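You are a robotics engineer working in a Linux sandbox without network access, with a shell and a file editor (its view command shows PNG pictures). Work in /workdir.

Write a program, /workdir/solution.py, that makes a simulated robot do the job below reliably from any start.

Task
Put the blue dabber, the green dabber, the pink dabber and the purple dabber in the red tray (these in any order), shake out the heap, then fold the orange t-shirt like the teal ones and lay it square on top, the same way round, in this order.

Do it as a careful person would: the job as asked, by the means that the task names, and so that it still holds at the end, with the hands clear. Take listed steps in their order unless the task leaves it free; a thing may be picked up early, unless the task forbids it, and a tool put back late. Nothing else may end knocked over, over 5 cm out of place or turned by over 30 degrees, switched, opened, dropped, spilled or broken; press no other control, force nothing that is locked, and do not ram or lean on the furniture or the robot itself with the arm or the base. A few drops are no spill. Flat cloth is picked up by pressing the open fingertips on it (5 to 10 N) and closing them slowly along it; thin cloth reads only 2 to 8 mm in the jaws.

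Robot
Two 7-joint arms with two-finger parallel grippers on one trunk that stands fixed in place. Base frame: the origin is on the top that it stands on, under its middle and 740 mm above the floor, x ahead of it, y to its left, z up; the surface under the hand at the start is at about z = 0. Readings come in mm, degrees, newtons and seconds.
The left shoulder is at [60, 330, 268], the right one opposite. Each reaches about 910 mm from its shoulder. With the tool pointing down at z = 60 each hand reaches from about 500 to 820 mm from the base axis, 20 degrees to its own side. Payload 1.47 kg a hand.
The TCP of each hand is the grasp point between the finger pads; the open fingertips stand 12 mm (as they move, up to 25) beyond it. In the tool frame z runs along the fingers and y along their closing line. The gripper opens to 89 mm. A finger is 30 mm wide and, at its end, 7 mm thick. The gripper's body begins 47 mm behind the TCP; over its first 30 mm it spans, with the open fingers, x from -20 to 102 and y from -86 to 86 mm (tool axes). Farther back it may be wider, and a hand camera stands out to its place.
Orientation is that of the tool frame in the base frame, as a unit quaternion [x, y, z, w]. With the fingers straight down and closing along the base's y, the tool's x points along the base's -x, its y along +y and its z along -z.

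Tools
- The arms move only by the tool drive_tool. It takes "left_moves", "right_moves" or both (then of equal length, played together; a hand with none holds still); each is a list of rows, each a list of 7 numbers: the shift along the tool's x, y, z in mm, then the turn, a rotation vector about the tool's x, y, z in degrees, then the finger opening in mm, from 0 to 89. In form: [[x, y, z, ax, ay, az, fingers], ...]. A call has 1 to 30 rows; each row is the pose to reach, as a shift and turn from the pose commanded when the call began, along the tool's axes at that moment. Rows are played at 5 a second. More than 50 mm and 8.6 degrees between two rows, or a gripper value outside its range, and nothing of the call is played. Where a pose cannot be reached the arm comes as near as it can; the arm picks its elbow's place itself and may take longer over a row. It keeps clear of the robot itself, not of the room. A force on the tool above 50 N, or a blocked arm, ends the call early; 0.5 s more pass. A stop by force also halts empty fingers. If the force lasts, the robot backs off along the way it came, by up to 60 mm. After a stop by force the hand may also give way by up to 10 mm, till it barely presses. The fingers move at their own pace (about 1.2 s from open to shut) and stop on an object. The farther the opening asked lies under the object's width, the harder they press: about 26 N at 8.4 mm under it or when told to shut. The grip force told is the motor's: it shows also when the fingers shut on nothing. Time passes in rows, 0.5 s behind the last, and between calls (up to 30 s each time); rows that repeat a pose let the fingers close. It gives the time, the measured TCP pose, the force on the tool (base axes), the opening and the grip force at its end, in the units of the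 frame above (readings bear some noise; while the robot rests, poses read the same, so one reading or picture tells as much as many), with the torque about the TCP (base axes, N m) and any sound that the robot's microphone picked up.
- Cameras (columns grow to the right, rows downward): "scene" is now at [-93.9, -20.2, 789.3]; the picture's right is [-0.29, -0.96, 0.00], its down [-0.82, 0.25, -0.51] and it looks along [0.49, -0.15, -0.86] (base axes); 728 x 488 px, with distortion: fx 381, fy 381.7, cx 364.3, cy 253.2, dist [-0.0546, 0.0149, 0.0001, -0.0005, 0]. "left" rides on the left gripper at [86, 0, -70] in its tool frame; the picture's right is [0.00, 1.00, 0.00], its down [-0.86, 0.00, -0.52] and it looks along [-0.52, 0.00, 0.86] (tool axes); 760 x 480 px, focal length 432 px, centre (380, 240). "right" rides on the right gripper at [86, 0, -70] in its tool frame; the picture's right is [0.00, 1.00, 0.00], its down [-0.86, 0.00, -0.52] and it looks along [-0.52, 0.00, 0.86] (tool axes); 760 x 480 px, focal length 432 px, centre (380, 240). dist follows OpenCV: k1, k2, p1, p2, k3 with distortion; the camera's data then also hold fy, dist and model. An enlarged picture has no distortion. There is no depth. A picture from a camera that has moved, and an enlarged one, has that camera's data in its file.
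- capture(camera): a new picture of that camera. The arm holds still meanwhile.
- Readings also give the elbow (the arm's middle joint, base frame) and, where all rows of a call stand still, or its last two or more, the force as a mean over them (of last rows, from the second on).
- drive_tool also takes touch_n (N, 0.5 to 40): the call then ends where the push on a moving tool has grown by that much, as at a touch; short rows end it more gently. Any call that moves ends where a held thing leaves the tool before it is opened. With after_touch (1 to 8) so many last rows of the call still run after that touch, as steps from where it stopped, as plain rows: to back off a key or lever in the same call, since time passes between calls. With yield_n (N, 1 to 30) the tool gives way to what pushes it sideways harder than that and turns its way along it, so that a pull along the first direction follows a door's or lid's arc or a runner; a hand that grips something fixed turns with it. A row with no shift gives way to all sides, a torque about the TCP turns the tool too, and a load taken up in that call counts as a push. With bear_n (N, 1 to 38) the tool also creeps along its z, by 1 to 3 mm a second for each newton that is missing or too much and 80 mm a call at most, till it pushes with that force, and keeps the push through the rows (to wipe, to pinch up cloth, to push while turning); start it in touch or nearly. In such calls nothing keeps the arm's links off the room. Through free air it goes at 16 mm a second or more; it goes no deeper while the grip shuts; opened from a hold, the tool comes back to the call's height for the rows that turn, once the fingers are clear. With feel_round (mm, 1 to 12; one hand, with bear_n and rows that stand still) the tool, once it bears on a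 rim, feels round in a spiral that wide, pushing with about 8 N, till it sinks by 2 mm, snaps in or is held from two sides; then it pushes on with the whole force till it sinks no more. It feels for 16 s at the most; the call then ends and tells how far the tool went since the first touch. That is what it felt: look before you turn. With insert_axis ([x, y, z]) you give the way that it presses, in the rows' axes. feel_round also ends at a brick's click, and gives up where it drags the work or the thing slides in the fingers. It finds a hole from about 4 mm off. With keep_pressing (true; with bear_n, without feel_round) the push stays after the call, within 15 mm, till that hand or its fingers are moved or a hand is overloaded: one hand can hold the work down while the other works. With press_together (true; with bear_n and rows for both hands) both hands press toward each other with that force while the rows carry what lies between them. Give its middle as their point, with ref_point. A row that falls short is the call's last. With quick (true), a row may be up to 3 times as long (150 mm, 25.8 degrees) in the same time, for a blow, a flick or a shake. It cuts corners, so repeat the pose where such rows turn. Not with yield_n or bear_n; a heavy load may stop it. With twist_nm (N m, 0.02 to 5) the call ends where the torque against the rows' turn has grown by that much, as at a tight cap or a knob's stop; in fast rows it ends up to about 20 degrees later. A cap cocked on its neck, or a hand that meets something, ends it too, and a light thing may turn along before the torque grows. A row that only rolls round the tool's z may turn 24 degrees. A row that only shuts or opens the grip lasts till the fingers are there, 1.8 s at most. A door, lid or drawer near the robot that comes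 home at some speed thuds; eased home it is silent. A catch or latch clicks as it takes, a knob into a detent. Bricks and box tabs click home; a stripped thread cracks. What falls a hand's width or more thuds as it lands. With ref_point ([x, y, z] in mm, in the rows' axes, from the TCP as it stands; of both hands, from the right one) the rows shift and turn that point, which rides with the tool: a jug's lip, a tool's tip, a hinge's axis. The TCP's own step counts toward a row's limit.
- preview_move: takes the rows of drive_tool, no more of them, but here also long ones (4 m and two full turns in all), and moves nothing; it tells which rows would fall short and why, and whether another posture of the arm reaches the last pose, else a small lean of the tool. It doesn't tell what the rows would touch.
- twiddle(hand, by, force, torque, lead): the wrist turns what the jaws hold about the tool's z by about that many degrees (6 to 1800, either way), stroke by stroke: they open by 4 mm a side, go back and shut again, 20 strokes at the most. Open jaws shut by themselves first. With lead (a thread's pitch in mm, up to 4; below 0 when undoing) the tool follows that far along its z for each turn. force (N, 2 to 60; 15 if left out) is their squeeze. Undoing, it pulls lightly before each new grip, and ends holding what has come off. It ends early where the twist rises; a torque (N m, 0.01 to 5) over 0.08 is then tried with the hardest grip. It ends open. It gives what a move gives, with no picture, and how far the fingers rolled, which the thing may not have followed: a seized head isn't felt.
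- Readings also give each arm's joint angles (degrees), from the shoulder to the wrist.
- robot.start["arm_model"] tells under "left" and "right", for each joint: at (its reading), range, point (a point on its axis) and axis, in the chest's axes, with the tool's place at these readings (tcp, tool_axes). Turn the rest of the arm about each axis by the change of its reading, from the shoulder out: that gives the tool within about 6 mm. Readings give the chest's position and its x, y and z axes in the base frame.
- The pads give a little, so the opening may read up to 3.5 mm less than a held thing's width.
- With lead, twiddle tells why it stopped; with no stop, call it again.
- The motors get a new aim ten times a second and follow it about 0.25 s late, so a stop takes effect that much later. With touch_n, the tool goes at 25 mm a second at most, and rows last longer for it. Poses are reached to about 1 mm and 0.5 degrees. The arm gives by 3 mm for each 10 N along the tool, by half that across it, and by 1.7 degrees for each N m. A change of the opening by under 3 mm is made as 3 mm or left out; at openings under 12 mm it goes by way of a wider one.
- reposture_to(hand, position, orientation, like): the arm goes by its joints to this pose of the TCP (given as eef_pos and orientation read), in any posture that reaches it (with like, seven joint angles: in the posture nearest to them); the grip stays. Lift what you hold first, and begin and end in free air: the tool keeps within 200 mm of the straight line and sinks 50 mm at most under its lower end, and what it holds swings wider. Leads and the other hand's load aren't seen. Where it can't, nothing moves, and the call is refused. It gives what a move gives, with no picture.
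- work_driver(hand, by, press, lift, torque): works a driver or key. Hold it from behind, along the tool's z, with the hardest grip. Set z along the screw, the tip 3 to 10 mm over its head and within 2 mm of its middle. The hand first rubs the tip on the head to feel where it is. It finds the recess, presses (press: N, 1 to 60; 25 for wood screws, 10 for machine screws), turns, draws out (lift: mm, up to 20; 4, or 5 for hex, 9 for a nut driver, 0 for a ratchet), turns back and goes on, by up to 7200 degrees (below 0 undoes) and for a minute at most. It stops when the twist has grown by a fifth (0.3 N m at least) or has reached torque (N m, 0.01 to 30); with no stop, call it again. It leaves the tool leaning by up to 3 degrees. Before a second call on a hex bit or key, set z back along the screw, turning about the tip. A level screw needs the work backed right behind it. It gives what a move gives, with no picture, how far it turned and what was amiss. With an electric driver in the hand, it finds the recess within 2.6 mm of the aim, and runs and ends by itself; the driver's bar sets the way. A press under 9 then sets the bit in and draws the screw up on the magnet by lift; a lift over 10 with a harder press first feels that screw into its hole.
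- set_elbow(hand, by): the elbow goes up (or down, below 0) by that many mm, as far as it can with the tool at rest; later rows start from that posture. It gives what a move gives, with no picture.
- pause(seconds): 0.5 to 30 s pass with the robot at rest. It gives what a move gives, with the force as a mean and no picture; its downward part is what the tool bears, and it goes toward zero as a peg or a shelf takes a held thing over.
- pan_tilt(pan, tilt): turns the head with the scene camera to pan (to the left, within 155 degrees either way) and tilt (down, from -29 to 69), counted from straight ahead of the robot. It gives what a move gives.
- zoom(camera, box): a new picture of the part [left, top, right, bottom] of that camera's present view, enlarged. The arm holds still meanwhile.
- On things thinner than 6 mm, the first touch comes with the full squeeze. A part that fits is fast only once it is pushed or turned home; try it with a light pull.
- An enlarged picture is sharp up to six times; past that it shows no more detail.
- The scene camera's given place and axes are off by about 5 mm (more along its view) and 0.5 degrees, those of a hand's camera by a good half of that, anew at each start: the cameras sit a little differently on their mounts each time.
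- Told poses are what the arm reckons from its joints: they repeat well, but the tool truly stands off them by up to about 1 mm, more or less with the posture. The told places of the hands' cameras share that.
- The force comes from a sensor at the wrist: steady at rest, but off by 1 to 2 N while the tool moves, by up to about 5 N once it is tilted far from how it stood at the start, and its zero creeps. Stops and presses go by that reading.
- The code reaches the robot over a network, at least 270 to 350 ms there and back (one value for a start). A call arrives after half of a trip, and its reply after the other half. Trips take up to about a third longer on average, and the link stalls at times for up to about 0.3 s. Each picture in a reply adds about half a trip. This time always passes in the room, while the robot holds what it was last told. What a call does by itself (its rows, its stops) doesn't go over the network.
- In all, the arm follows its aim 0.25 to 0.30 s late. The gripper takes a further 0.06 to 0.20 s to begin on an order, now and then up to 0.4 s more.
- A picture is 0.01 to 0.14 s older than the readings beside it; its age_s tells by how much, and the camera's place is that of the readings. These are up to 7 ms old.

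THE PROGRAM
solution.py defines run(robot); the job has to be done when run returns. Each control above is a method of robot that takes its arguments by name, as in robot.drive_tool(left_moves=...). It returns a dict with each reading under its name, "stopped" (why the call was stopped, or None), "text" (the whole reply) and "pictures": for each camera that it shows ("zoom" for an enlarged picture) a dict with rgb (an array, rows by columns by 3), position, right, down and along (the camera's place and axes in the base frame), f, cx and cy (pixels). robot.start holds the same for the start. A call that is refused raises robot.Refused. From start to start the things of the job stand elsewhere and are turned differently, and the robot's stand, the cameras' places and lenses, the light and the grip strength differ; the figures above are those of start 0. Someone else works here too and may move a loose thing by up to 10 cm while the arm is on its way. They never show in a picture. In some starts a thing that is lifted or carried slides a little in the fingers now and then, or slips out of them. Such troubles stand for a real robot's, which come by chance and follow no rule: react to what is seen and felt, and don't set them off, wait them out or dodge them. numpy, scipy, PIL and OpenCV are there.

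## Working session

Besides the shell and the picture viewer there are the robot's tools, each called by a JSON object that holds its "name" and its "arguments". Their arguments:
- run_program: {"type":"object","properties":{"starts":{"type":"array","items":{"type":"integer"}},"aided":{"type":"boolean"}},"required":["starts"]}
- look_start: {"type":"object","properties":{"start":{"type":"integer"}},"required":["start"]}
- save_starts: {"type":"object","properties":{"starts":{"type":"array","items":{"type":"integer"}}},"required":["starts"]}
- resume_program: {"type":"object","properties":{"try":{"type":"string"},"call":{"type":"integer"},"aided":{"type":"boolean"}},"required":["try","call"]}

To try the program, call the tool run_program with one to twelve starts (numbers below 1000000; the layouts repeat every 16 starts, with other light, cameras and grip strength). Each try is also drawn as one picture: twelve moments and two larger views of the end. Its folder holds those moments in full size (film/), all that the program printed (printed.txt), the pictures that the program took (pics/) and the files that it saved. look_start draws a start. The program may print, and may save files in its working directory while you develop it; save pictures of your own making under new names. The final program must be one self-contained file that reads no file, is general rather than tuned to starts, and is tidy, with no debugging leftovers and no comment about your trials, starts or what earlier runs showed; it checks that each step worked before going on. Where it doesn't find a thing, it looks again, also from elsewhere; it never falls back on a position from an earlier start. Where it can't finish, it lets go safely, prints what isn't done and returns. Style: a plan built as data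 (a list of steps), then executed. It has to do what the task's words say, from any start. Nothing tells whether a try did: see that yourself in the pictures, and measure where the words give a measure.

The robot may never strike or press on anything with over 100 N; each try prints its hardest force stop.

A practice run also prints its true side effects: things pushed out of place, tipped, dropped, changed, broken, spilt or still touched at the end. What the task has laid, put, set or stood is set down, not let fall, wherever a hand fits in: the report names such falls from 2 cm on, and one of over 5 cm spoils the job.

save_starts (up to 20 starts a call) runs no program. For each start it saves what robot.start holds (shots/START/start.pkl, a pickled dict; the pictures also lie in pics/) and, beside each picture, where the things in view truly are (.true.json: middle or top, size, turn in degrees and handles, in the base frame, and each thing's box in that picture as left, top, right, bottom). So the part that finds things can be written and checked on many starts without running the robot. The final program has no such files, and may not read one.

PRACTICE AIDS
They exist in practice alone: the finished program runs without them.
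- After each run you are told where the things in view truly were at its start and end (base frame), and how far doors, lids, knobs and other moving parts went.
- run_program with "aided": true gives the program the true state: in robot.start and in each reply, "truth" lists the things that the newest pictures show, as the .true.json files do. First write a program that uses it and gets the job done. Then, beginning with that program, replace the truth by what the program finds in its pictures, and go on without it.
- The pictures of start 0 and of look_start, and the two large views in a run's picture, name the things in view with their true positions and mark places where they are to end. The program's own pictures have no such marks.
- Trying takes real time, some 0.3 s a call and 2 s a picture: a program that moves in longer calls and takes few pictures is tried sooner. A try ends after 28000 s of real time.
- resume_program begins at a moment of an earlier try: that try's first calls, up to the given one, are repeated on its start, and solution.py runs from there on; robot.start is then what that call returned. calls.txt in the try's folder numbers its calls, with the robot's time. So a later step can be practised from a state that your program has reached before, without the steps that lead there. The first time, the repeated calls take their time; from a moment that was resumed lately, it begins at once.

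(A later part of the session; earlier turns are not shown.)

```bash
cd /workdir && cat src/3_eyes.py src/4_survey.py
```

```text
# ------------------------------------------------------------------------------------------- cameras

HEAD_TILT = 62.0
HUES = {"red": (-6, 11, 0.42), "green": (82, 140, 0.28), "teal": (143, 191, 0.27), "blue": (192, 228, 0.30),
        "purple": (-115, -42, 0.22), "pink": (-41, -3, 0.20)}      # lowest hue, highest hue, least saturation


def disc(radius):
    return cv2.getStructuringElement(cv2.MORPH_ELLIPSE, (2 * radius + 1, 2 * radius + 1))


def morph(mask, operation, radius):
    return cv2.morphologyEx(mask.astype(np.uint8), operation, disc(radius)) > 0


def blobs(mask, least=1):
    """The connected parts of a mask with at least that many pixels, the largest first."""
    labels, _ = ndimage.label(mask)
    areas = np.bincount(labels.ravel())[1:]
    return [labels == i + 1 for i in np.argsort(-areas)[:12] if areas[i] >= least]


class Colours:
    """Colour classes of an image."""

    def __init__(self, rgb):
        self.rgb = rgb
        hsv = cv2.cvtColor(cv2.GaussianBlur(rgb.astype(np.float32) / 255, (0, 0), 0.8), cv2.COLOR_RGB2HSV)
        self.hue, self.saturation, self.value = (hsv[..., 0] + 120) % 360 - 120, hsv[..., 1], hsv[..., 2]

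    def band(self, low, high, saturation):
        return (self.hue >= low) & (self.hue <= high) & (self.saturation >= saturation) & (self.value > 0.14)

    def usual(self, mask, hue, saturation):
        """The median hue and saturation of a class; the given ones where too little of it shows."""
        if mask.sum() < 500:
            return hue, saturation
        return np.median(self.hue[mask]), np.median(self.saturation[mask])

    def wood(self):
        return self.usual(self.band(27, 62, 0.15) & (self.value > 0.4), 38, 0.35)

    def orange(self):
        """Cloth and wood are near in hue, so the line is drawn between the two as this picture shows them."""
        wood_hue, wood_saturation = self.wood()
        hue, saturation = self.usual(self.band(12, min(27, wood_hue - 9), wood_saturation + 0.12), 18, 0.65)
        return self.band(max(9.5, hue - 9), hue + min(0.33 * (wood_hue - hue), 8),
                         wood_saturation + 0.25 * (saturation - wood_saturation))

    def named(self, colour):
        low, high, saturation = HUES[colour]
        if colour in ("red", "pink"):
            border = self.usual(self.band(-6, 11, 0.55), 3, 0)[0] - 7
            low, high = (border, high) if colour == "red" else (low, border)
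        return morph(self.band(low, high, saturation), cv2.MORPH_OPEN, 1)

    def print_yellow(self):
        return self.band(31, 62, 0.55)

    def print_blue(self):
        """In the shade the blue of the shirts' print is nearly grey."""
        return (self.rgb[..., 2] > 0.95 * self.rgb[..., :2].max(-1)) & (self.value > 0.2)

    def black(self):
        return (self.value < 0.42 * np.percentile(self.value, 75)) & ~self.band(*HUES["teal"])


class View(Colours):
    """A picture with its camera; fix is a small turn (radians) and shift that correct the camera's place."""

    def __init__(self, picture, fix=(0.0,) * 6):
        super().__init__(picture["rgb"])
        self.picture = picture
        self.focal = np.array([picture["f"], picture.get("fy", picture["f"])])
        self.centre = np.array([picture["cx"], picture["cy"]]) - 0.5
        self.radial = np.asarray(picture.get("dist", (0, 0)))[:2]
        self.correct(fix)

    def correct(self, fix):
        self.position = np.asarray(self.picture["position"]) + fix[3:]
        self.axes = Rotation.from_rotvec(fix[:3]).apply([self.picture[key] for key in ("right", "down", "along")])

    def stretch(self, flat):
        square = np.minimum((flat ** 2).sum(-1, keepdims=True), 4)
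        return 1 + self.radial[0] * square + self.radial[1] * square ** 2

    def pixels(self, points):
        seen = (np.asarray(points, float) - self.position) @ self.axes.T
        flat = seen[..., :2] / np.maximum(seen[..., 2:], 10)
        return self.centre + self.focal * flat * self.stretch(flat)

    def on_plane(self, pixels, z):
        """Where the rays of pixels meet the level z."""
        flat = bent = (np.asarray(pixels, float) - self.centre) / self.focal
        for _ in range(4):
            flat = bent / self.stretch(flat)
        rays = at_height(flat, 1) @ self.axes
        return (self.position + rays * (z - self.position[2]) / np.minimum(rays[..., 2:], -1e-3))[..., :2]

    def middle(self, mask, z):
        return self.on_plane(np.argwhere(mask).mean(0)[::-1], z)

    def silhouette(self, parts):
        """The pixels covered by a body made of convex parts."""
        image = np.zeros(self.hue.shape, np.uint8)
        for points in parts:
            hull = cv2.convexHull(np.round(self.pixels(points) * 8).astype(np.int32))
            cv2.fillConvexPoly(image, hull, 1, shift=3)
        return image > 0


class Map(Colours):
    """A view laid out on the level z as seen from above, one pixel to the mm, between two corners."""

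    def __init__(self, view, z, low, high):
        self.low, self.high, self.z, self.eye = low, np.round(high), z, view.position
        rows, columns = np.round(self.high - low).astype(int)
        grid = self.places(np.stack(np.mgrid[:rows, :columns], -1))
        source = view.pixels(at_height(grid, z)).astype(np.float32)
        super().__init__(cv2.remap(view.rgb, source[..., 0], source[..., 1], cv2.INTER_LINEAR))

    def places(self, cells):
        return self.high - cells

    def points(self, mask):
        return self.places(np.argwhere(mask))

    def raised(self, points, z):
        """Where things that show at these points stand if they are on the level z instead."""
        return self.eye[:2] + (points - self.eye[:2]) * (self.eye[2] - z) / (self.eye[2] - self.z)

    def sample(self, image, points):
        cells = np.moveaxis(self.high - np.asarray(points, float), -1, 0)
        return ndimage.map_coordinates(image.astype(np.float32, copy=False), cells, order=1)

    def outline(self, mask):
        contours, _ = cv2.findContours(mask.astype(np.uint8), cv2.RETR_EXTERNAL, cv2.CHAIN_APPROX_NONE)
        return self.places(max(contours, key=len)[:, 0, ::-1])


class Eyes:
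    def __init__(self, robot):
        self.robot = robot
        self.fix = np.zeros(6)
        self.pan = self.whole = None

    def hand(self, hand):
        return View(self.robot.capture(camera=hand)["pictures"][hand])

    def scene(self):
        self.whole = View(self.robot.capture(camera="scene")["pictures"]["scene"], self.fix)
        return self.whole

    def face(self, pan):
        if pan != self.pan:
            self.robot.pan_tilt(pan=pan, tilt=HEAD_TILT)
            self.pan = pan
            self.scene()

    def zoom(self, low, high, z=0.0):
        """An enlarged scene picture of the rectangle between two corners."""
        corners = self.whole.pixels(at_height(list(product(*zip(low, high))), z))
        size = np.array(self.whole.hue.shape[::-1])
        half = size * min((np.ptp(corners, axis=0) / size).max(), 1) / 2
        middle = np.clip((corners.min(0) + corners.max(0)) / 2, half, size - half)
        box = [int(round(v)) for v in (*(middle - half), *(middle + half))]
        return View(self.robot.zoom(camera="scene", box=box)["pictures"]["zoom"], self.fix)

    def map(self, low, high, z):
        return Map(self.zoom(low, high, z), z, low, high)


def climb(score, start, steps, halvings=4):
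    """A pattern search for the highest score near start; gives the values and their score."""
    values, steps = np.array(start, float), np.array(steps, float)
    best = score(values)
    for _ in range(halvings):
        for _ in range(40):
            before = best
            for step in (*np.diag(steps), *np.diag(-steps)):
                value = score(values + step)
                if value > best:
                    values, best = values + step, value
            if best == before:
                break
        steps /= 2
    return values, best


def bounding_box(points, heading, trim=0.5, height=0.0):
    """The tightest box round points that is turned by at most 45 degrees from heading."""
    points = points[::max(1, len(points) // 6000)]

    def limits(angle):
        return np.percentile(Frame(np.zeros(2), angle).local(points), [trim, 100 - trim], axis=0)

    for spread, step in ((45, 3), (3, 0.25)):
        heading = min(heading + np.arange(-spread, spread, step), key=lambda a: np.ptp(limits(a), axis=0).prod())
    span = limits(heading)
    return Box(Frame(np.zeros(2), heading).world(span.mean(0)), heading, np.ptp(span, axis=0), height)


# -------------------------------------------------------------------------------------------- survey

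TABLE_DEPTH = 850.0
FOLDED_SIZE = np.array([229.0, 189.0])
PILE_HEIGHT, PILE_TOP = 42.0, 33.0      # at its collar end, and at its print
FOLD_BULGE = 8.0                        # a fold reaches this far beyond the edge that is seen from the near side


class Job:
    """The robot and what has been found out so far."""

    def __init__(self, robot):
        self.arms, self.eyes = Arms(robot), Eyes(robot)
        self.far_edge = None
        self.tray = self.palette = self.pile = None
        self.stowed = {}        # colour: place of each dabber that is in the tray
        self.let_go_at = []     # where the hands last let go of the unfolded shirt
        self.heading = 0.0      # of the flat shirt, from its hem to its collar


def table_edge(view, axis, span, across):
    """Where the wood ends along a base axis, searched outward over span: the sharpest fall in yellowness."""
    along = np.arange(*span, np.sign(span[1] - span[0]) * 2.0)
    grid = np.stack(np.meshgrid(along, np.arange(*across, 5.0), indexing="ij"), -1)
    source = view.pixels(at_height(grid[..., ::1 - 2 * axis], 0)).astype(np.float32)
    rgb = cv2.remap(view.rgb, source[..., 0], source[..., 1], cv2.INTER_LINEAR, borderMode=cv2.BORDER_REPLICATE)
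    yellowness = np.median(np.log((rgb[..., 1] + 5.0) / (rgb[..., 2] + 5.0)), axis=1)
    fall = -ndimage.gaussian_filter1d(yellowness, 3, order=1)
    if fall.max() < 0.008:
        raise Setback("the table's edge is not in view")
    return along[np.argmax(fall)]


def survey_room(job):
    """Finds the table's far edge, and the walls that stand at its back and left edges."""
    job.arms.park()
    job.eyes.face(0)
    view = job.eyes.scene()
    job.far_edge = table_edge(view, 0, (400, 850), (-400, 400))
    job.arms.back_wall = job.far_edge - TABLE_DEPTH
    job.arms.side_wall = table_edge(view, 1, (560, 950), (job.far_edge - 300, job.far_edge - 20))


def calibrate_scene_camera(job):
    """Corrects the scene camera's place by where it sees the near edge of the shut fingertips."""
    arms, eyes = job.arms, job.eyes
    eyes.fix = np.zeros(6)
    sightings = []
    for x, y in ((280, 130), (job.far_edge - 150, 130), (job.far_edge - 100, 170), (240, 110)):
        if len(sightings) >= 4:
            break
        above = {hand: Pose([x, y * SIDE[hand]], HOVER + 25, 180) for hand in HANDS}
        arms.move(above, above, above, shift=70)
        for hand in HANDS:
            state = arms.measured(hand, 0)
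            edge = state[:3] - tool_pose(state)[1].apply([FINGER_WIDTH / 2, 0, 0])
            view = eyes.zoom(edge[:2] - 60, edge[:2] + 60, edge[2])
            near = Map(view, edge[2], edge[:2] - 40, edge[:2] + 40)
            for fingers in blobs(morph(near.black(), cv2.MORPH_OPEN, 1), 250)[:1]:
                points = near.points(fingers)
                end = points[points[:, 0] < points[:, 0].min() + 3]
                seen = [end[:, 0].min() - 0.5, (end[:, 1].min() + end[:, 1].max()) / 2, edge[2]]
                if 8 <= np.ptp(end[:, 1]) <= 16:
                    sightings.append((view, view.pixels(seen), edge))

    def misses(fix):
        for view, *_ in sightings:
            view.correct(fix)
        return np.concatenate([view.on_plane(pixel, edge[2]) - edge[:2] for view, pixel, edge in sightings])

    if len(sightings) < 3:
        raise Setback("the scene camera does not see the fingertips")
    usual = np.array([0.01, 0.01, 0.01, 5, 5, 7])
    found = least_squares(lambda v: np.r_[misses(v * usual), v], np.zeros(6), loss="soft_l1", f_scale=2).x * usual
    note("calibration", misses(np.zeros(6)), misses(found), found / usual)  #DEV
    if np.median(np.abs(misses(found))) > 3:
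        raise Setback("the sightings of the fingertips disagree")
    eyes.fix = found
    survey_room(job)


def see_pile(job, middle):
    """The top shirt of the teal pile near a place, heading from collar to fold. Its print marks its middle line."""
    top = job.eyes.map(middle - 190, middle + 190, PILE_TOP)
    shirts = blobs(ndimage.binary_fill_holes(top.named("teal")), 20000)
    water = blobs(top.named("blue") & shirts[0], 600) if shirts else None
    if not water:
        return None
    centre, _, heading = cv2.fitEllipse(cv2.convexHull(top.points(water[0]).astype(np.float32)))
    points = top.points(shirts[0])
    if (centre - points.mean(0)) @ unit(heading) < 0:
        heading += 180
    frame = Frame(np.array(centre), wrap(heading))
    local = frame.local(points)
    fold = local[np.abs(local[:, 1]) < 50, 0].max() + FOLD_BULGE
    note("pile", frame.world([fold - FOLDED_SIZE[0] / 2, 0]), frame.heading, fold)  #DEV
    return Box(frame.world([fold - FOLDED_SIZE[0] / 2, 0]), frame.heading, FOLDED_SIZE, PILE_HEIGHT)


def pile_is_covered(job):
    top = job.eyes.map(job.pile.origin - 150, job.pile.origin + 150, PILE_TOP)
    return np.count_nonzero(job.pile.distance(top.points(top.orange())) < -15) > 1500


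def pile_has_moved(job):
    """What hangs before the pile can only hide it, so it has moved if teal shows beside its place."""
    pile = job.pile
    view = job.eyes.zoom(pile.origin - 230, pile.origin + 230, PILE_TOP)
    place = view.silhouette([np.vstack([at_height(pile.corners(12), z) for z in (0, PILE_HEIGHT)])])
    beside = np.count_nonzero(morph(view.named("teal") & ~place, cv2.MORPH_OPEN, 2)) / np.count_nonzero(place)
    note("beside", round(100 * beside, 2))  #DEV
    return beside > 0.01


def find_pile(job):
    """While the orange shirt lies on the pile, the pile is taken to be where it was seen before."""
    if job.pile and pile_is_covered(job):
        return
    for look in (lambda: job.eyes.zoom((100, -100), (job.far_edge, job.arms.side_wall)), job.eyes.scene,
                 lambda: job.eyes.hand("left")):
        view = look()
        for teal in blobs(view.named("teal"), 1500)[:2]:
            pile = see_pile(job, view.middle(teal, PILE_TOP))
            if pile:
                job.pile = pile
                return
    raise Setback("the teal pile is nowhere to be seen")


def find_palette(job):
    """The white palette, which the shirt has to stay clear of. Only a pale patch of its size counts."""
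    table = job.eyes.map((200, -620), (job.far_edge - 12, -60), 6)
    for patch in blobs(morph(table.saturation < 0.5 * table.wood()[1], cv2.MORPH_OPEN, 4), 9000):
        box = bounding_box(table.points(patch), 0)
        if 110 < box.size.min() and box.size.max() < 185 and box.origin[0] > 290:
            job.palette = box
    note("palette", job.palette)  #DEV


def survey_things(job):
    job.arms.park()
    job.eyes.face(0)
    seek_tray(job)
    find_palette(job)
    find_pile(job)
```

```bash
cd /workdir && cat dev/x0.py dev/x1.py dev/fixes.sh dev/lg.sh dev/res.py dev/sheet.py dev/x2.py; ls runs | tail -15; ls runs/029_start82; python3 dev/res.py 029
```

```text
def resume_job(robot, fixes):
    robot = Spy(robot)
    job = Job(robot)
    job.eyes.fix = np.array(fixes[START])
    survey_room(job); survey_things(job)
    return job
def top_view(job, xy, z, name):
    hand = "right"
    b = bearing(hand, xy)
    job.arms.travel(hand, Pose(xy - 35 * unit(b), 290, 180 + b, 0, 33))
    job.arms.move(*[{hand: Pose(xy - 35 * unit(b), 290, 180 + b, 89, 33)}])
    v = job.eyes.hand(hand)
    m = Map(v, z, xy - 170, xy + 170)
    mask = blobs(ndimage.binary_fill_holes(morph(morph(m.orange(), cv2.MORPH_OPEN, 2), cv2.MORPH_CLOSE, 8)))[0]
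    h = job.pile.heading if z > 40 else job.heading
    box = bounding_box(m.points(mask), h, 0.1)
    note("TOP", name, box.size, job.pile.local(box.origin), round(box.heading - job.pile.heading, 1), round(mask.sum() / box.size.prod(), 2))
    draw(name, m, None, [job.pile.corners()])
    job.arms.park()
def variant():
    k = int(os.path.basename(os.getcwd()).split("_")[0])
    return k

def run(robot):
    global HEM_SHORT, PACKET_BITE, PACKET_DIP, LIFT_SKEW, SPREAD, STROKE
    job = resume_job(robot, FIXES)
    v = (variant() - BASE) % 2
    if v == 1: HEM_SHORT, PACKET_BITE, LIFT_SKEW, SPREAD, STROKE = 34, 46, 0, 6, (4, 55, 12)
    for s in PLAN: s.tries = 1; s.back_to = None
    execute(job, PLAN[-4:-1])
#!/bin/bash
# fixes.sh run base -> /tmp/fixes.py
python3 - <<PY
import glob,pickle
F={int(f.split('start')[1].split('/')[0]):[float(v) for v in pickle.load(open(f,'rb'))[0]] for f in sorted(glob.glob('/workdir/runs/*/k01_fix.pkl')) if int(f.split('/')[3][:3])>=18}
open('/tmp/fixes.py','w').write(f"\nFIXES={F}\nBASE=$1\n")
PY
#!/bin/bash
# lg.sh run pattern : compact log lines
for d in /workdir/runs/$1_start*; do echo "== ${d##*/}: $(grep -E "^    ($2)" $d/log.txt | sed 's/np.float64//g; s/Frame(origin=array//; s/Box(origin=array//; s/\(\.[0-9]\)[0-9]*/\1/g; s/^ *//' | cut -c1-${3:-200} | tr '\n' ';')"; done
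import cv2,glob,numpy as np,sys,os
ims=[]
for d in sorted(glob.glob(f'runs/{sys.argv[1]}_start*')):
    p=sorted(glob.glob(d+'/d*_packet.png')); q=sorted(glob.glob(d+'/d*_pile.png')) or sorted(glob.glob(d+'/d*.png'))
    a=np.zeros((300,300,3),np.uint8)
    if p:
        im=cv2.imread(p[0]); ys,xs=np.nonzero((im[...,0]==255)&(im[...,1]==0)&(im[...,2]==0)); im=cv2.copyMakeBorder(im,150,150,150,150,0)
        y,x=int(ys.mean()),int(xs.mean()); a=im[y:y+300,x:x+300].copy()
    b=cv2.imread(q[-1]); b=b[40:340,40:340] if 'pile' in q[-1] else cv2.resize(b,(300,300),interpolation=cv2.INTER_AREA)
    cv2.putText(a,d.split('start')[1],(3,18),0,.6,(0,0,0),2); ims+=[a,b]
while len(ims)%6: ims.append(0*ims[0])
cv2.imwrite('pics/a.png',np.vstack([np.hstack(ims[i:i+6]) for i in range(0,len(ims),6)]))
import os, sys, glob, cv2, numpy as np
# usage: sheet.py out cols width files...
out, cols, w = sys.argv[1], int(sys.argv[2]), int(sys.argv[3])
ims = []
if os.path.exists('/workdir/pics/' + out + '.png'): os.remove('/workdir/pics/' + out + '.png')
for f in sys.argv[4:]:
    if not os.path.exists(f): continue
    im = cv2.imread(f)
    im = cv2.resize(im, (w, int(im.shape[0] * w / im.shape[1])), interpolation=cv2.INTER_AREA)
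    p = f.split('/')
    lab = ([q for q in p if 'start' in q] or [''])[0].replace('_start', '/') + ' ' + p[-1][:-4]
    cv2.putText(im, lab, (3, 14), 0, 0.45, (0, 0, 0), 3); cv2.putText(im, lab, (3, 14), 0, 0.45, (255, 255, 255), 1)
    ims.append(im)
h = max(i.shape[0] for i in ims)
rows = (len(ims) + cols - 1) // cols
S = np.zeros((rows * h, cols * w, 3), np.uint8)
for k, im in enumerate(ims):
    S[(k // cols) * h:(k // cols) * h + im.shape[0], (k % cols) * w:(k % cols + 1) * w] = im
cv2.imwrite('/workdir/pics/' + out + '.png', S)

def snap(job, name):
    ims = [job.eyes.hand(h).rgb[130:430, 150:610, ::-1] for h in HANDS]
    COUNT[0] += 1
    cv2.imwrite(f"d{COUNT[0]:02d}_{name}.png", np.vstack(ims))
    for t in job.arms.robot.truth:
        if "orange" in t["name"]: note("T", name, job.pile.local(np.array(t["corners"])[:, :2]).round(), "neck", job.pile.local(t["neck"][:2]).round(), t["neck"][2], "mid", job.pile.local(t["centre"][:2]).round(), t["top_z"])
def run(robot):
    job = Job(Spy(robot)); arms = job.arms
    job.eyes.fix = np.array(FIXES[START]); job.far_edge = 550; arms.back_wall = -300; arms.side_wall = 700; job.eyes.scene()
    job.pile = Box(np.array([332., 339]), -10, FOLDED_SIZE)
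    for h in HANDS: arms.aim[h][6] = 0
    tips = {h: arms.tip(h) for h in HANDS}
    def poses(ahead, dz, opening):
        return {h: arms.pose(h, xy=tips[h][:2] + ahead * unit(-10), z=tips[h][2] + dz, opening=opening) for h in HANDS}
    snap(job, "held")
    arms.move(*[poses(-4, 0, 26)] * 3); snap(job, "open26")
    arms.move(*[poses(-21, 0, 60)] * 4); snap(job, "open60")
    arms.move(poses(-21, 60, 60), shift=20); snap(job, "up")
    with suppress(Setback): check_pile(job)
026_start65
027_start65
028_start65
029_start80
029_start81
029_start82
029_start83
029_start84
029_start85
029_start87
029_start88
029_start91
029_start93
029_start94
029_start95
calls.txt
d02_corners.png
d03_hem.png
d04_side.png
d05_side.png
d06_half.png
d07_packet.png
d08_lifted.png
d09_lifted.png
d10_pile.png
d11_packet.png
film
film.png
k01_fix.pkl
log.txt
pics
printed.txt
solution.py
```

View /workdir/pics/a.png

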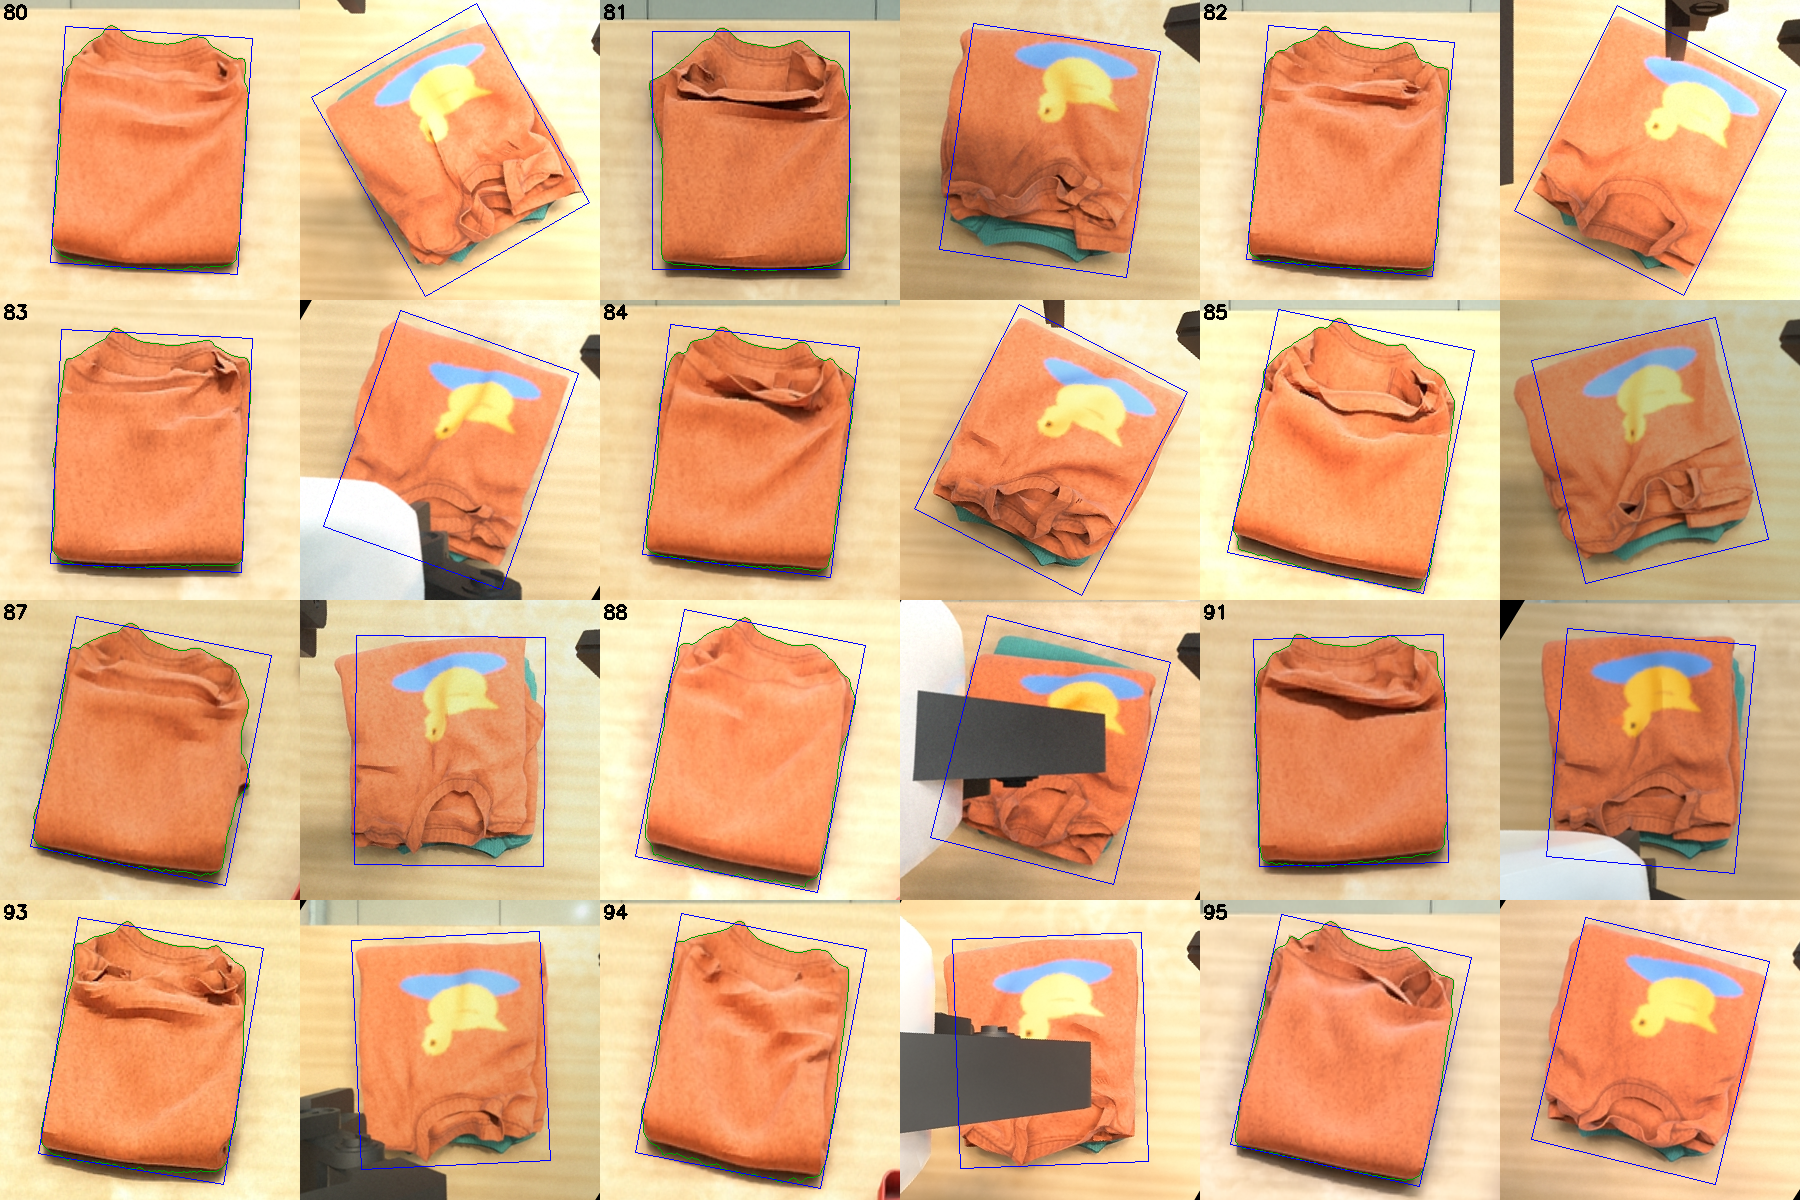

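```bash
cd /workdir && dev/lg.sh 029 "packet|SETB|T " 190; tail -22 runs/029_start91/log.txt | cut -c1-260
```

```text
== 029_start80: packet [405.8 -13. ] -3.7 [236.5 186.8] filled 94;packet [368.5 310.6] 30.7 [196.9 187.1] filled 95;SETBACK the shirt is not folded neatly;T [[ 93. -94.] [ 96. 90.] [-86. 82.] [-98. -89.]] neck [-64. 5.] 53.0 own [[-86. -20.] [-81. 28.] [ -5. -22.] [-18. 36.]] 90.0;
== 029_start81: packet [419. -9.5] -0.0 [238. 197.] filled 89;packet [347.4 342.7] -9.9 [204.3 204.5] filled 91;SETBACK the shirt is not folded neatly;T [[105. 91.] [-82. 75.] [-87. -95.] [109. -96.]] neck [-29. -2.] 65.0 own [[-92. -47.] [-66. 26.] [-21. 6.] [ 14. 32.]] 106.0;
== 029_start82: packet [408.3 -17.1] -5.3 [234.8 186.7] filled 94;packet [399.8 353.4] -26.0 [246.2 186.7] filled 71;SETBACK the shirt is not folded neatly;T [[104. 92.] [-86. 86.] [-98. -89.] [106. -91.]] neck [-97. -9.] 55.0 own [[-86. -18.] [-91. 37.] [-19. -27.] [-10. 45.]] 81.0;
== 029_start83: packet [462.3 -13.1] -2.8 [234.4 191.5] filled 94;packet [483.7 354.9] -19.4 [201.4 192.9] filled 87;SETBACK the shirt is not folded neatly;T [[101. 92.] [-83. 92.] [-94. -87.] [105. -91.]] neck [-70. 1.] 70.0 own [[-85. -15.] [-85. 41.] [-12. 11.] [-29. 12.]] 82.0;
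== 029_start84: packet [452.4 -4.3] -7.1 [231.6 189.9] filled 93;packet [375.2 348.6] -25.7 [196.8 193.2] filled 97;SETBACK the shirt is not folded neatly;T [[103. 85.] [-90. 81.] [-80. -82.] [103. -96.]] neck [-85. 0.] 49.0 own [[-65. -13.] [-90. 34.] [ -5. -29.] [-31. 36.]] 88.0;
== 029_start85: packet [407.1 -56.6] -11.8 [247.9 200.6] filled 90;packet [356.4 270.8] 15.9 [200.1 203.1] filled 95;SETBACK the shirt is not folded neatly;T [[110. -86.] [ 97. 111.] [-92. 84.] [-86. -82.]] neck [-29. -3.] 72.0 own [[-84. -21.] [-85. 45.] [-17. 12.] [-23. 17.]] 107.0;
== 029_start87: packet [436.7 -43.1] -11.3 [234.4 198.9] filled 90;packet [389.7 302. ] 4.0 [205. 199.6] filled 92;SETBACK the shirt does not lie square on the pile;T [[111. -73.] [ 87. 115.] [-95. 93.] [-82. -87.]] neck [-93. 3.] 46.0 own [[-74. -17.] [-96. 50.] [-17. -12.] [ 26. -88.]] 84.0;
== 029_start88: packet [423.6 -54.4] -11.2 [251.3 184.8] filled 91;packet [410.9 288.5] -45.2 [234.1 133.8] filled 55;SETBACK the shirt is not folded neatly;T [[ 75. 89.] [ -95. 83.] [-103. -72.] [ 96. -82.]] neck [-103. 0.] 46.0 own [[-73. -9.] [-82. 31.] [-21. -22.] [-25. 42.]] 89.0;
== 029_start91: packet [467.6 -0.9] 1.3 [227.6 189.7] filled 94;SETBACK stopped in row 5 (right hand): the force on the tool passed its limit at 50 N (the readings are from after the stop); the commanded pose is now the measured one;packet [502. 372.6] 2.8 [206.6 192.2] filled 94;SETBACK the shirt does not lie square on the pile;T [[106. -72.] [ 93. 113.] [-98. 82.] [-81. -84.]] neck [-82. 2.] 59.0 own [[-89. -32.] [-90. 39.] [ -1. -25.] [-12. 38.]] 89.0;
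== 029_start93: packet [427.6 -33.5] -9.7 [239.4 187.4] filled 92;packet [464.3 308.1] 0.9 [211.8 187.5] filled 93;T [[ 96. -93.] [105. 88.] [-83. 90.] [-85. -86.]] neck [-83. -7.] 48.0 own [[-77. -22.] [-79. 45.] [-41. 22.] [-30. 1.]] 91.0;
== 029_start94: packet [499.6 -42.7] -10.9 [243.3 187.9] filled 91;packet [440.5 321.7] 5.0 [220.6 192.1] filled 55;SETBACK the shirt is not folded neatly;T [[106. -85.] [ 87. 100.] [-96. 86.] [-90. -84.]] neck [-100. -4.] 60.0 own [[-88. -49.] [-81. 29.] [-27. -22.] [ 15. 12.]] 81.0;
== 029_start95: packet [509.8 -81.3] -12.6 [234.9 194. ] filled 93;packet [447.5 257.6] -14.9 [197.2 202.4] filled 94;SETBACK the shirt is not folded neatly;T [[105. 87.] [-92. 84.] [-87. -76.] [ 91. -93.]] neck [-74. 5.] 64.0 own [[-74. -48.] [-81. 41.] [ 8. 9.] [-30. -6.]] 87.0;
#187 set_e raise_elbows t=348/1381 |l [631,418,292] w8.1 F[0,0,0] e[212,331] j-19,50 left hand out of reach, approached as far as the arm can: row 1
#188 drive lay_on_pile t=352/1435 |l [445,437,87] w8.1 F[2,0,2] e[113,344] j-21,47 |r [431,300,84] w6.7 F[1,0,2] e[206,-97] j5,135 
#189 drive lay_on_pile t=354/1461 |l [419,440,86] w64.1 F[0,0,0] e[91,347] j-22,48 |r [405,302,82] w64.4 F[0,0,0] e[198,-93] j5,137 
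#190 drive lay_on_pile t=356/1482 |l [401,441,167] w64.1 F[0,0,0] e[16,355] j-23,52 |r [387,303,163] w64.4 F[0,0,0] e[184,-105] j5,138 
    STEP see that it lies square on the pile
#191 repos park t=358/1486 |l [430,380,295] w64.1 F[0,0,0] e[6,323] j-0,-8 
#192 reposture_to REFUSED it found no way there; nothing moved
#193 drive look_down t=361/1489 |r [400,303,185] w64.4 F[0,0,0] e[188,-123] j9,115 stopped in row 5 (right hand): the force on the tool passed its limit at 50 N (the readings are from after the stop); the commanded pose is now the measured one
    SETBACK stopped in row 5 (right hand): the force on the tool passed its limit at 50 N (the readings are from after the stop); the commanded pose is now the measured one
#194 drive open_hands t=362/1492 |l [431,385,300] w59.6 F[2,4,1] e[8,325] j-2,-9 |r [400,304,184] w60.5 F[-2,-5,-1] e[189,-116] j9,115 
#195 repos park t=366/1495 |r [430,-380,295] w60.5 F[0,0,0] e[6,-324] j-1,-8 
    STEP see that it lies square on the pile
#196 reposture_to REFUSED it found no way there; nothing moved
#197 drive look_down t=371/1499 |r [454,304,311] w59.9 F[-2,-8,1] e[206,-186] j30,12 
#198 drive look_down t=373/1501 |r [454,304,311] w89.3 F[-2,-7,1] e[206,-187] j30,12 
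#200 repos park t=376/1504 |r [430,-380,295] w88.8 F[0,0,0] e[6,-324] j-0,-8 
    truth [[399, 341, 53], [405, 412, 66], [487, 340, 62], [482, 404, 52]] neck [409.0, 374.0, 59.0] open 0.25 top 89.0 mid [502.0, 373.0, 54.0] corners [[590, 283], [594, 469], [401, 455], [402, 288]]
    packet [502. 372.6] 2.8 [206.6 192.2] filled 94
    final [[-15. 24. ] [ 9.4 -4.7] [ 36.2 -6.1] [ 11.7 22.7]] water [84.9 7.4]
    SETBACK the shirt does not lie square on the pile
#202 drive open_hands t=378/1508 |l [431,382,299] w59.9 F[0,0,0] e[6,324] j-1,-8 |r [430,-380,295] w59.9 F[0,0,0] e[7,-324] j-1,-8 
    T [[106. -72.] [ 93. 113.] [-98. 82.] [-81. -84.]] neck [-82. 2.] 59.0 own [[-89. -32.] [-90. 39.] [ -1. -25.] [-12. 38.]] 89.0
```

```bash
cd /workdir && ls runs/02[0-8]_start65/d*.png | tr '\n' ' '; for r in 023 026 027; do echo == $r; grep -n "low = PILE" -A5 runs/${r}_start65/solution.py; grep -n "^HEM_SHORT\|^PACKET_BITE\|^LIFT_SKEW\|^STROKE\|^SPREAD" runs/${r}_start65/solution.py; grep truth runs/${r}_start65/log.txt | tail -1; done; python3 dev/sheet.py b 4 450 $(ls runs/02[3567]_start65/d*_pile.png runs/02[3567]_start65/d*_top*.png 2>/dev/null) runs/028_start65/d0[1-4]*
```

```text
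runs/023_start65/d01_table.png runs/023_start65/d02_packet.png runs/023_start65/d03_hang.png runs/023_start65/d04_pile.png runs/024_start65/d01_arc.png runs/024_start65/d02_arc.png runs/024_start65/d03_arc.png runs/024_start65/d04_arc.png runs/024_start65/d05_table.png runs/024_start65/d06_packet.png runs/024_start65/d07_lifted.png runs/024_start65/d08_pile.png runs/025_start65/d01_arc.png runs/025_start65/d02_arc.png runs/025_start65/d03_arc.png runs/025_start65/d04_arc.png runs/025_start65/d05_table.png runs/025_start65/d06_packet.png runs/026_start65/d01_half.png runs/026_start65/d02_packet.png runs/026_start65/d03_lifted.png runs/026_start65/d04_lifted.png runs/026_start65/d05_pile.png runs/026_start65/d06_packet.png runs/027_start65/d01_half.png runs/027_start65/d02_packet.png runs/027_start65/d03_lifted.png runs/027_start65/d04_lifted.png runs/027_start65/d05_pile.png runs/027_start65/d06_packet.png runs/028_start65/d01_held.png runs/028_start65/d02_open26.png runs/028_start65/d03_open60.png runs/028_start65/d04_up.png runs/028_start65/d05_pile.png runs/028_start65/d06_packet.png == 023
1387:    low = PILE_HEIGHT + 10
1388-    arms.move(*[poses(pile, 2 + (drop - 12) * (1 - np.sin(t)), low + (drop - 28) * np.cos(t)) for t in np.linspace(0, np.pi / 2, 10)])
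1389-    arms.move(*[poses(pile, 2, low, opening) for opening in OPENING_UP],
1390-              poses(pile, 2, low + 24, PACKET_OPENING), poses(pile, 2, 150, PACKET_OPENING))
1391-
1392-
1246:PACKET_BITE, PACKET_OPENING, PACKET_DIP, PACKET_SKEW = 60.0, 82.0, 10.0, 25.0
    truth [[237, 331, 48], [244, 375, 56], [349, 344, 53], [328, 352, 53]] neck [237.0, 353.0, 58.0] open 0.3 top 83.0 mid [343.0, 340.0, 55.0] corners [[431, 428], [232, 417], [217, 267], [424, 232]]
== 026
1397:    low = PILE_HEIGHT + 14
1398-    arms.move(poses(pile, drop + 20, low + drop), poses(pile, 24, low + 12), poses(pile, 0, low), shift=25)
1399-    arms.move(*[poses(pile, -4, low, 26)] * 3)
1400-    arms.move(poses(pile, -22, low + STROKE[0], 30, STROKE[2] / 3), poses(pile, -STROKE[1], low + STROKE[0], 30, STROKE[2]), poses(pile, -STROKE[1] - 5, HOVER + 20, 30, STROKE[2]), shift=15)
1401-
1402-
1245:HEM_SHORT = 42.0                        # the hem is laid short of the collar, for it slides up as the packet turns over
1246:PACKET_BITE, PACKET_INSET, PACKET_DIP = 56.0, 30.0, 7.0
1247:LIFT_SKEW, LAY_SKEW = 15.0, -22.0
1248:SPREAD = 3.0
1249:STROKE = (10, 55, 0)
    truth [[260, 328, 52], [259, 379, 53], [330, 343, 52], [308, 348, 53]] neck [228.0, 352.0, 43.0] open 0.28 top 79.0 mid [344.0, 335.0, 55.0] corners [[445, 413], [264, 442], [242, 263], [415, 222]]
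== 027
1397:    low = PILE_HEIGHT + 14
1398-    arms.move(poses(pile, drop + 20, low + drop), poses(pile, 24, low + 12), poses(pile, 0, low), shift=25)
1399-    arms.move(*[poses(pile, -4, low, 26)] * 3)
1400-    arms.move(poses(pile, -22, low + STROKE[0], 30, STROKE[2] / 3), poses(pile, -STROKE[1], low + STROKE[0], 30, STROKE[2]), poses(pile, -STROKE[1] - 5, HOVER + 20, 30, STROKE[2]), shift=15)
1401-
1402-
1245:HEM_SHORT = 42.0                        # the hem is laid short of the collar, for it slides up as the packet turns over
1246:PACKET_BITE, PACKET_INSET, PACKET_DIP = 56.0, 30.0, 7.0
1247:LIFT_SKEW, LAY_SKEW = 15.0, -22.0
1248:SPREAD = 3.0
1249:STROKE = (10, 55, 0)
    truth [[266, 329, 49], [249, 389, 50], [330, 341, 56], [325, 345, 48]] neck [232.0, 352.0, 50.0] open 0.29 top 80.0 mid [343.0, 339.0, 54.0] corners [[434, 431], [263, 450], [236, 258], [421, 228]]
```

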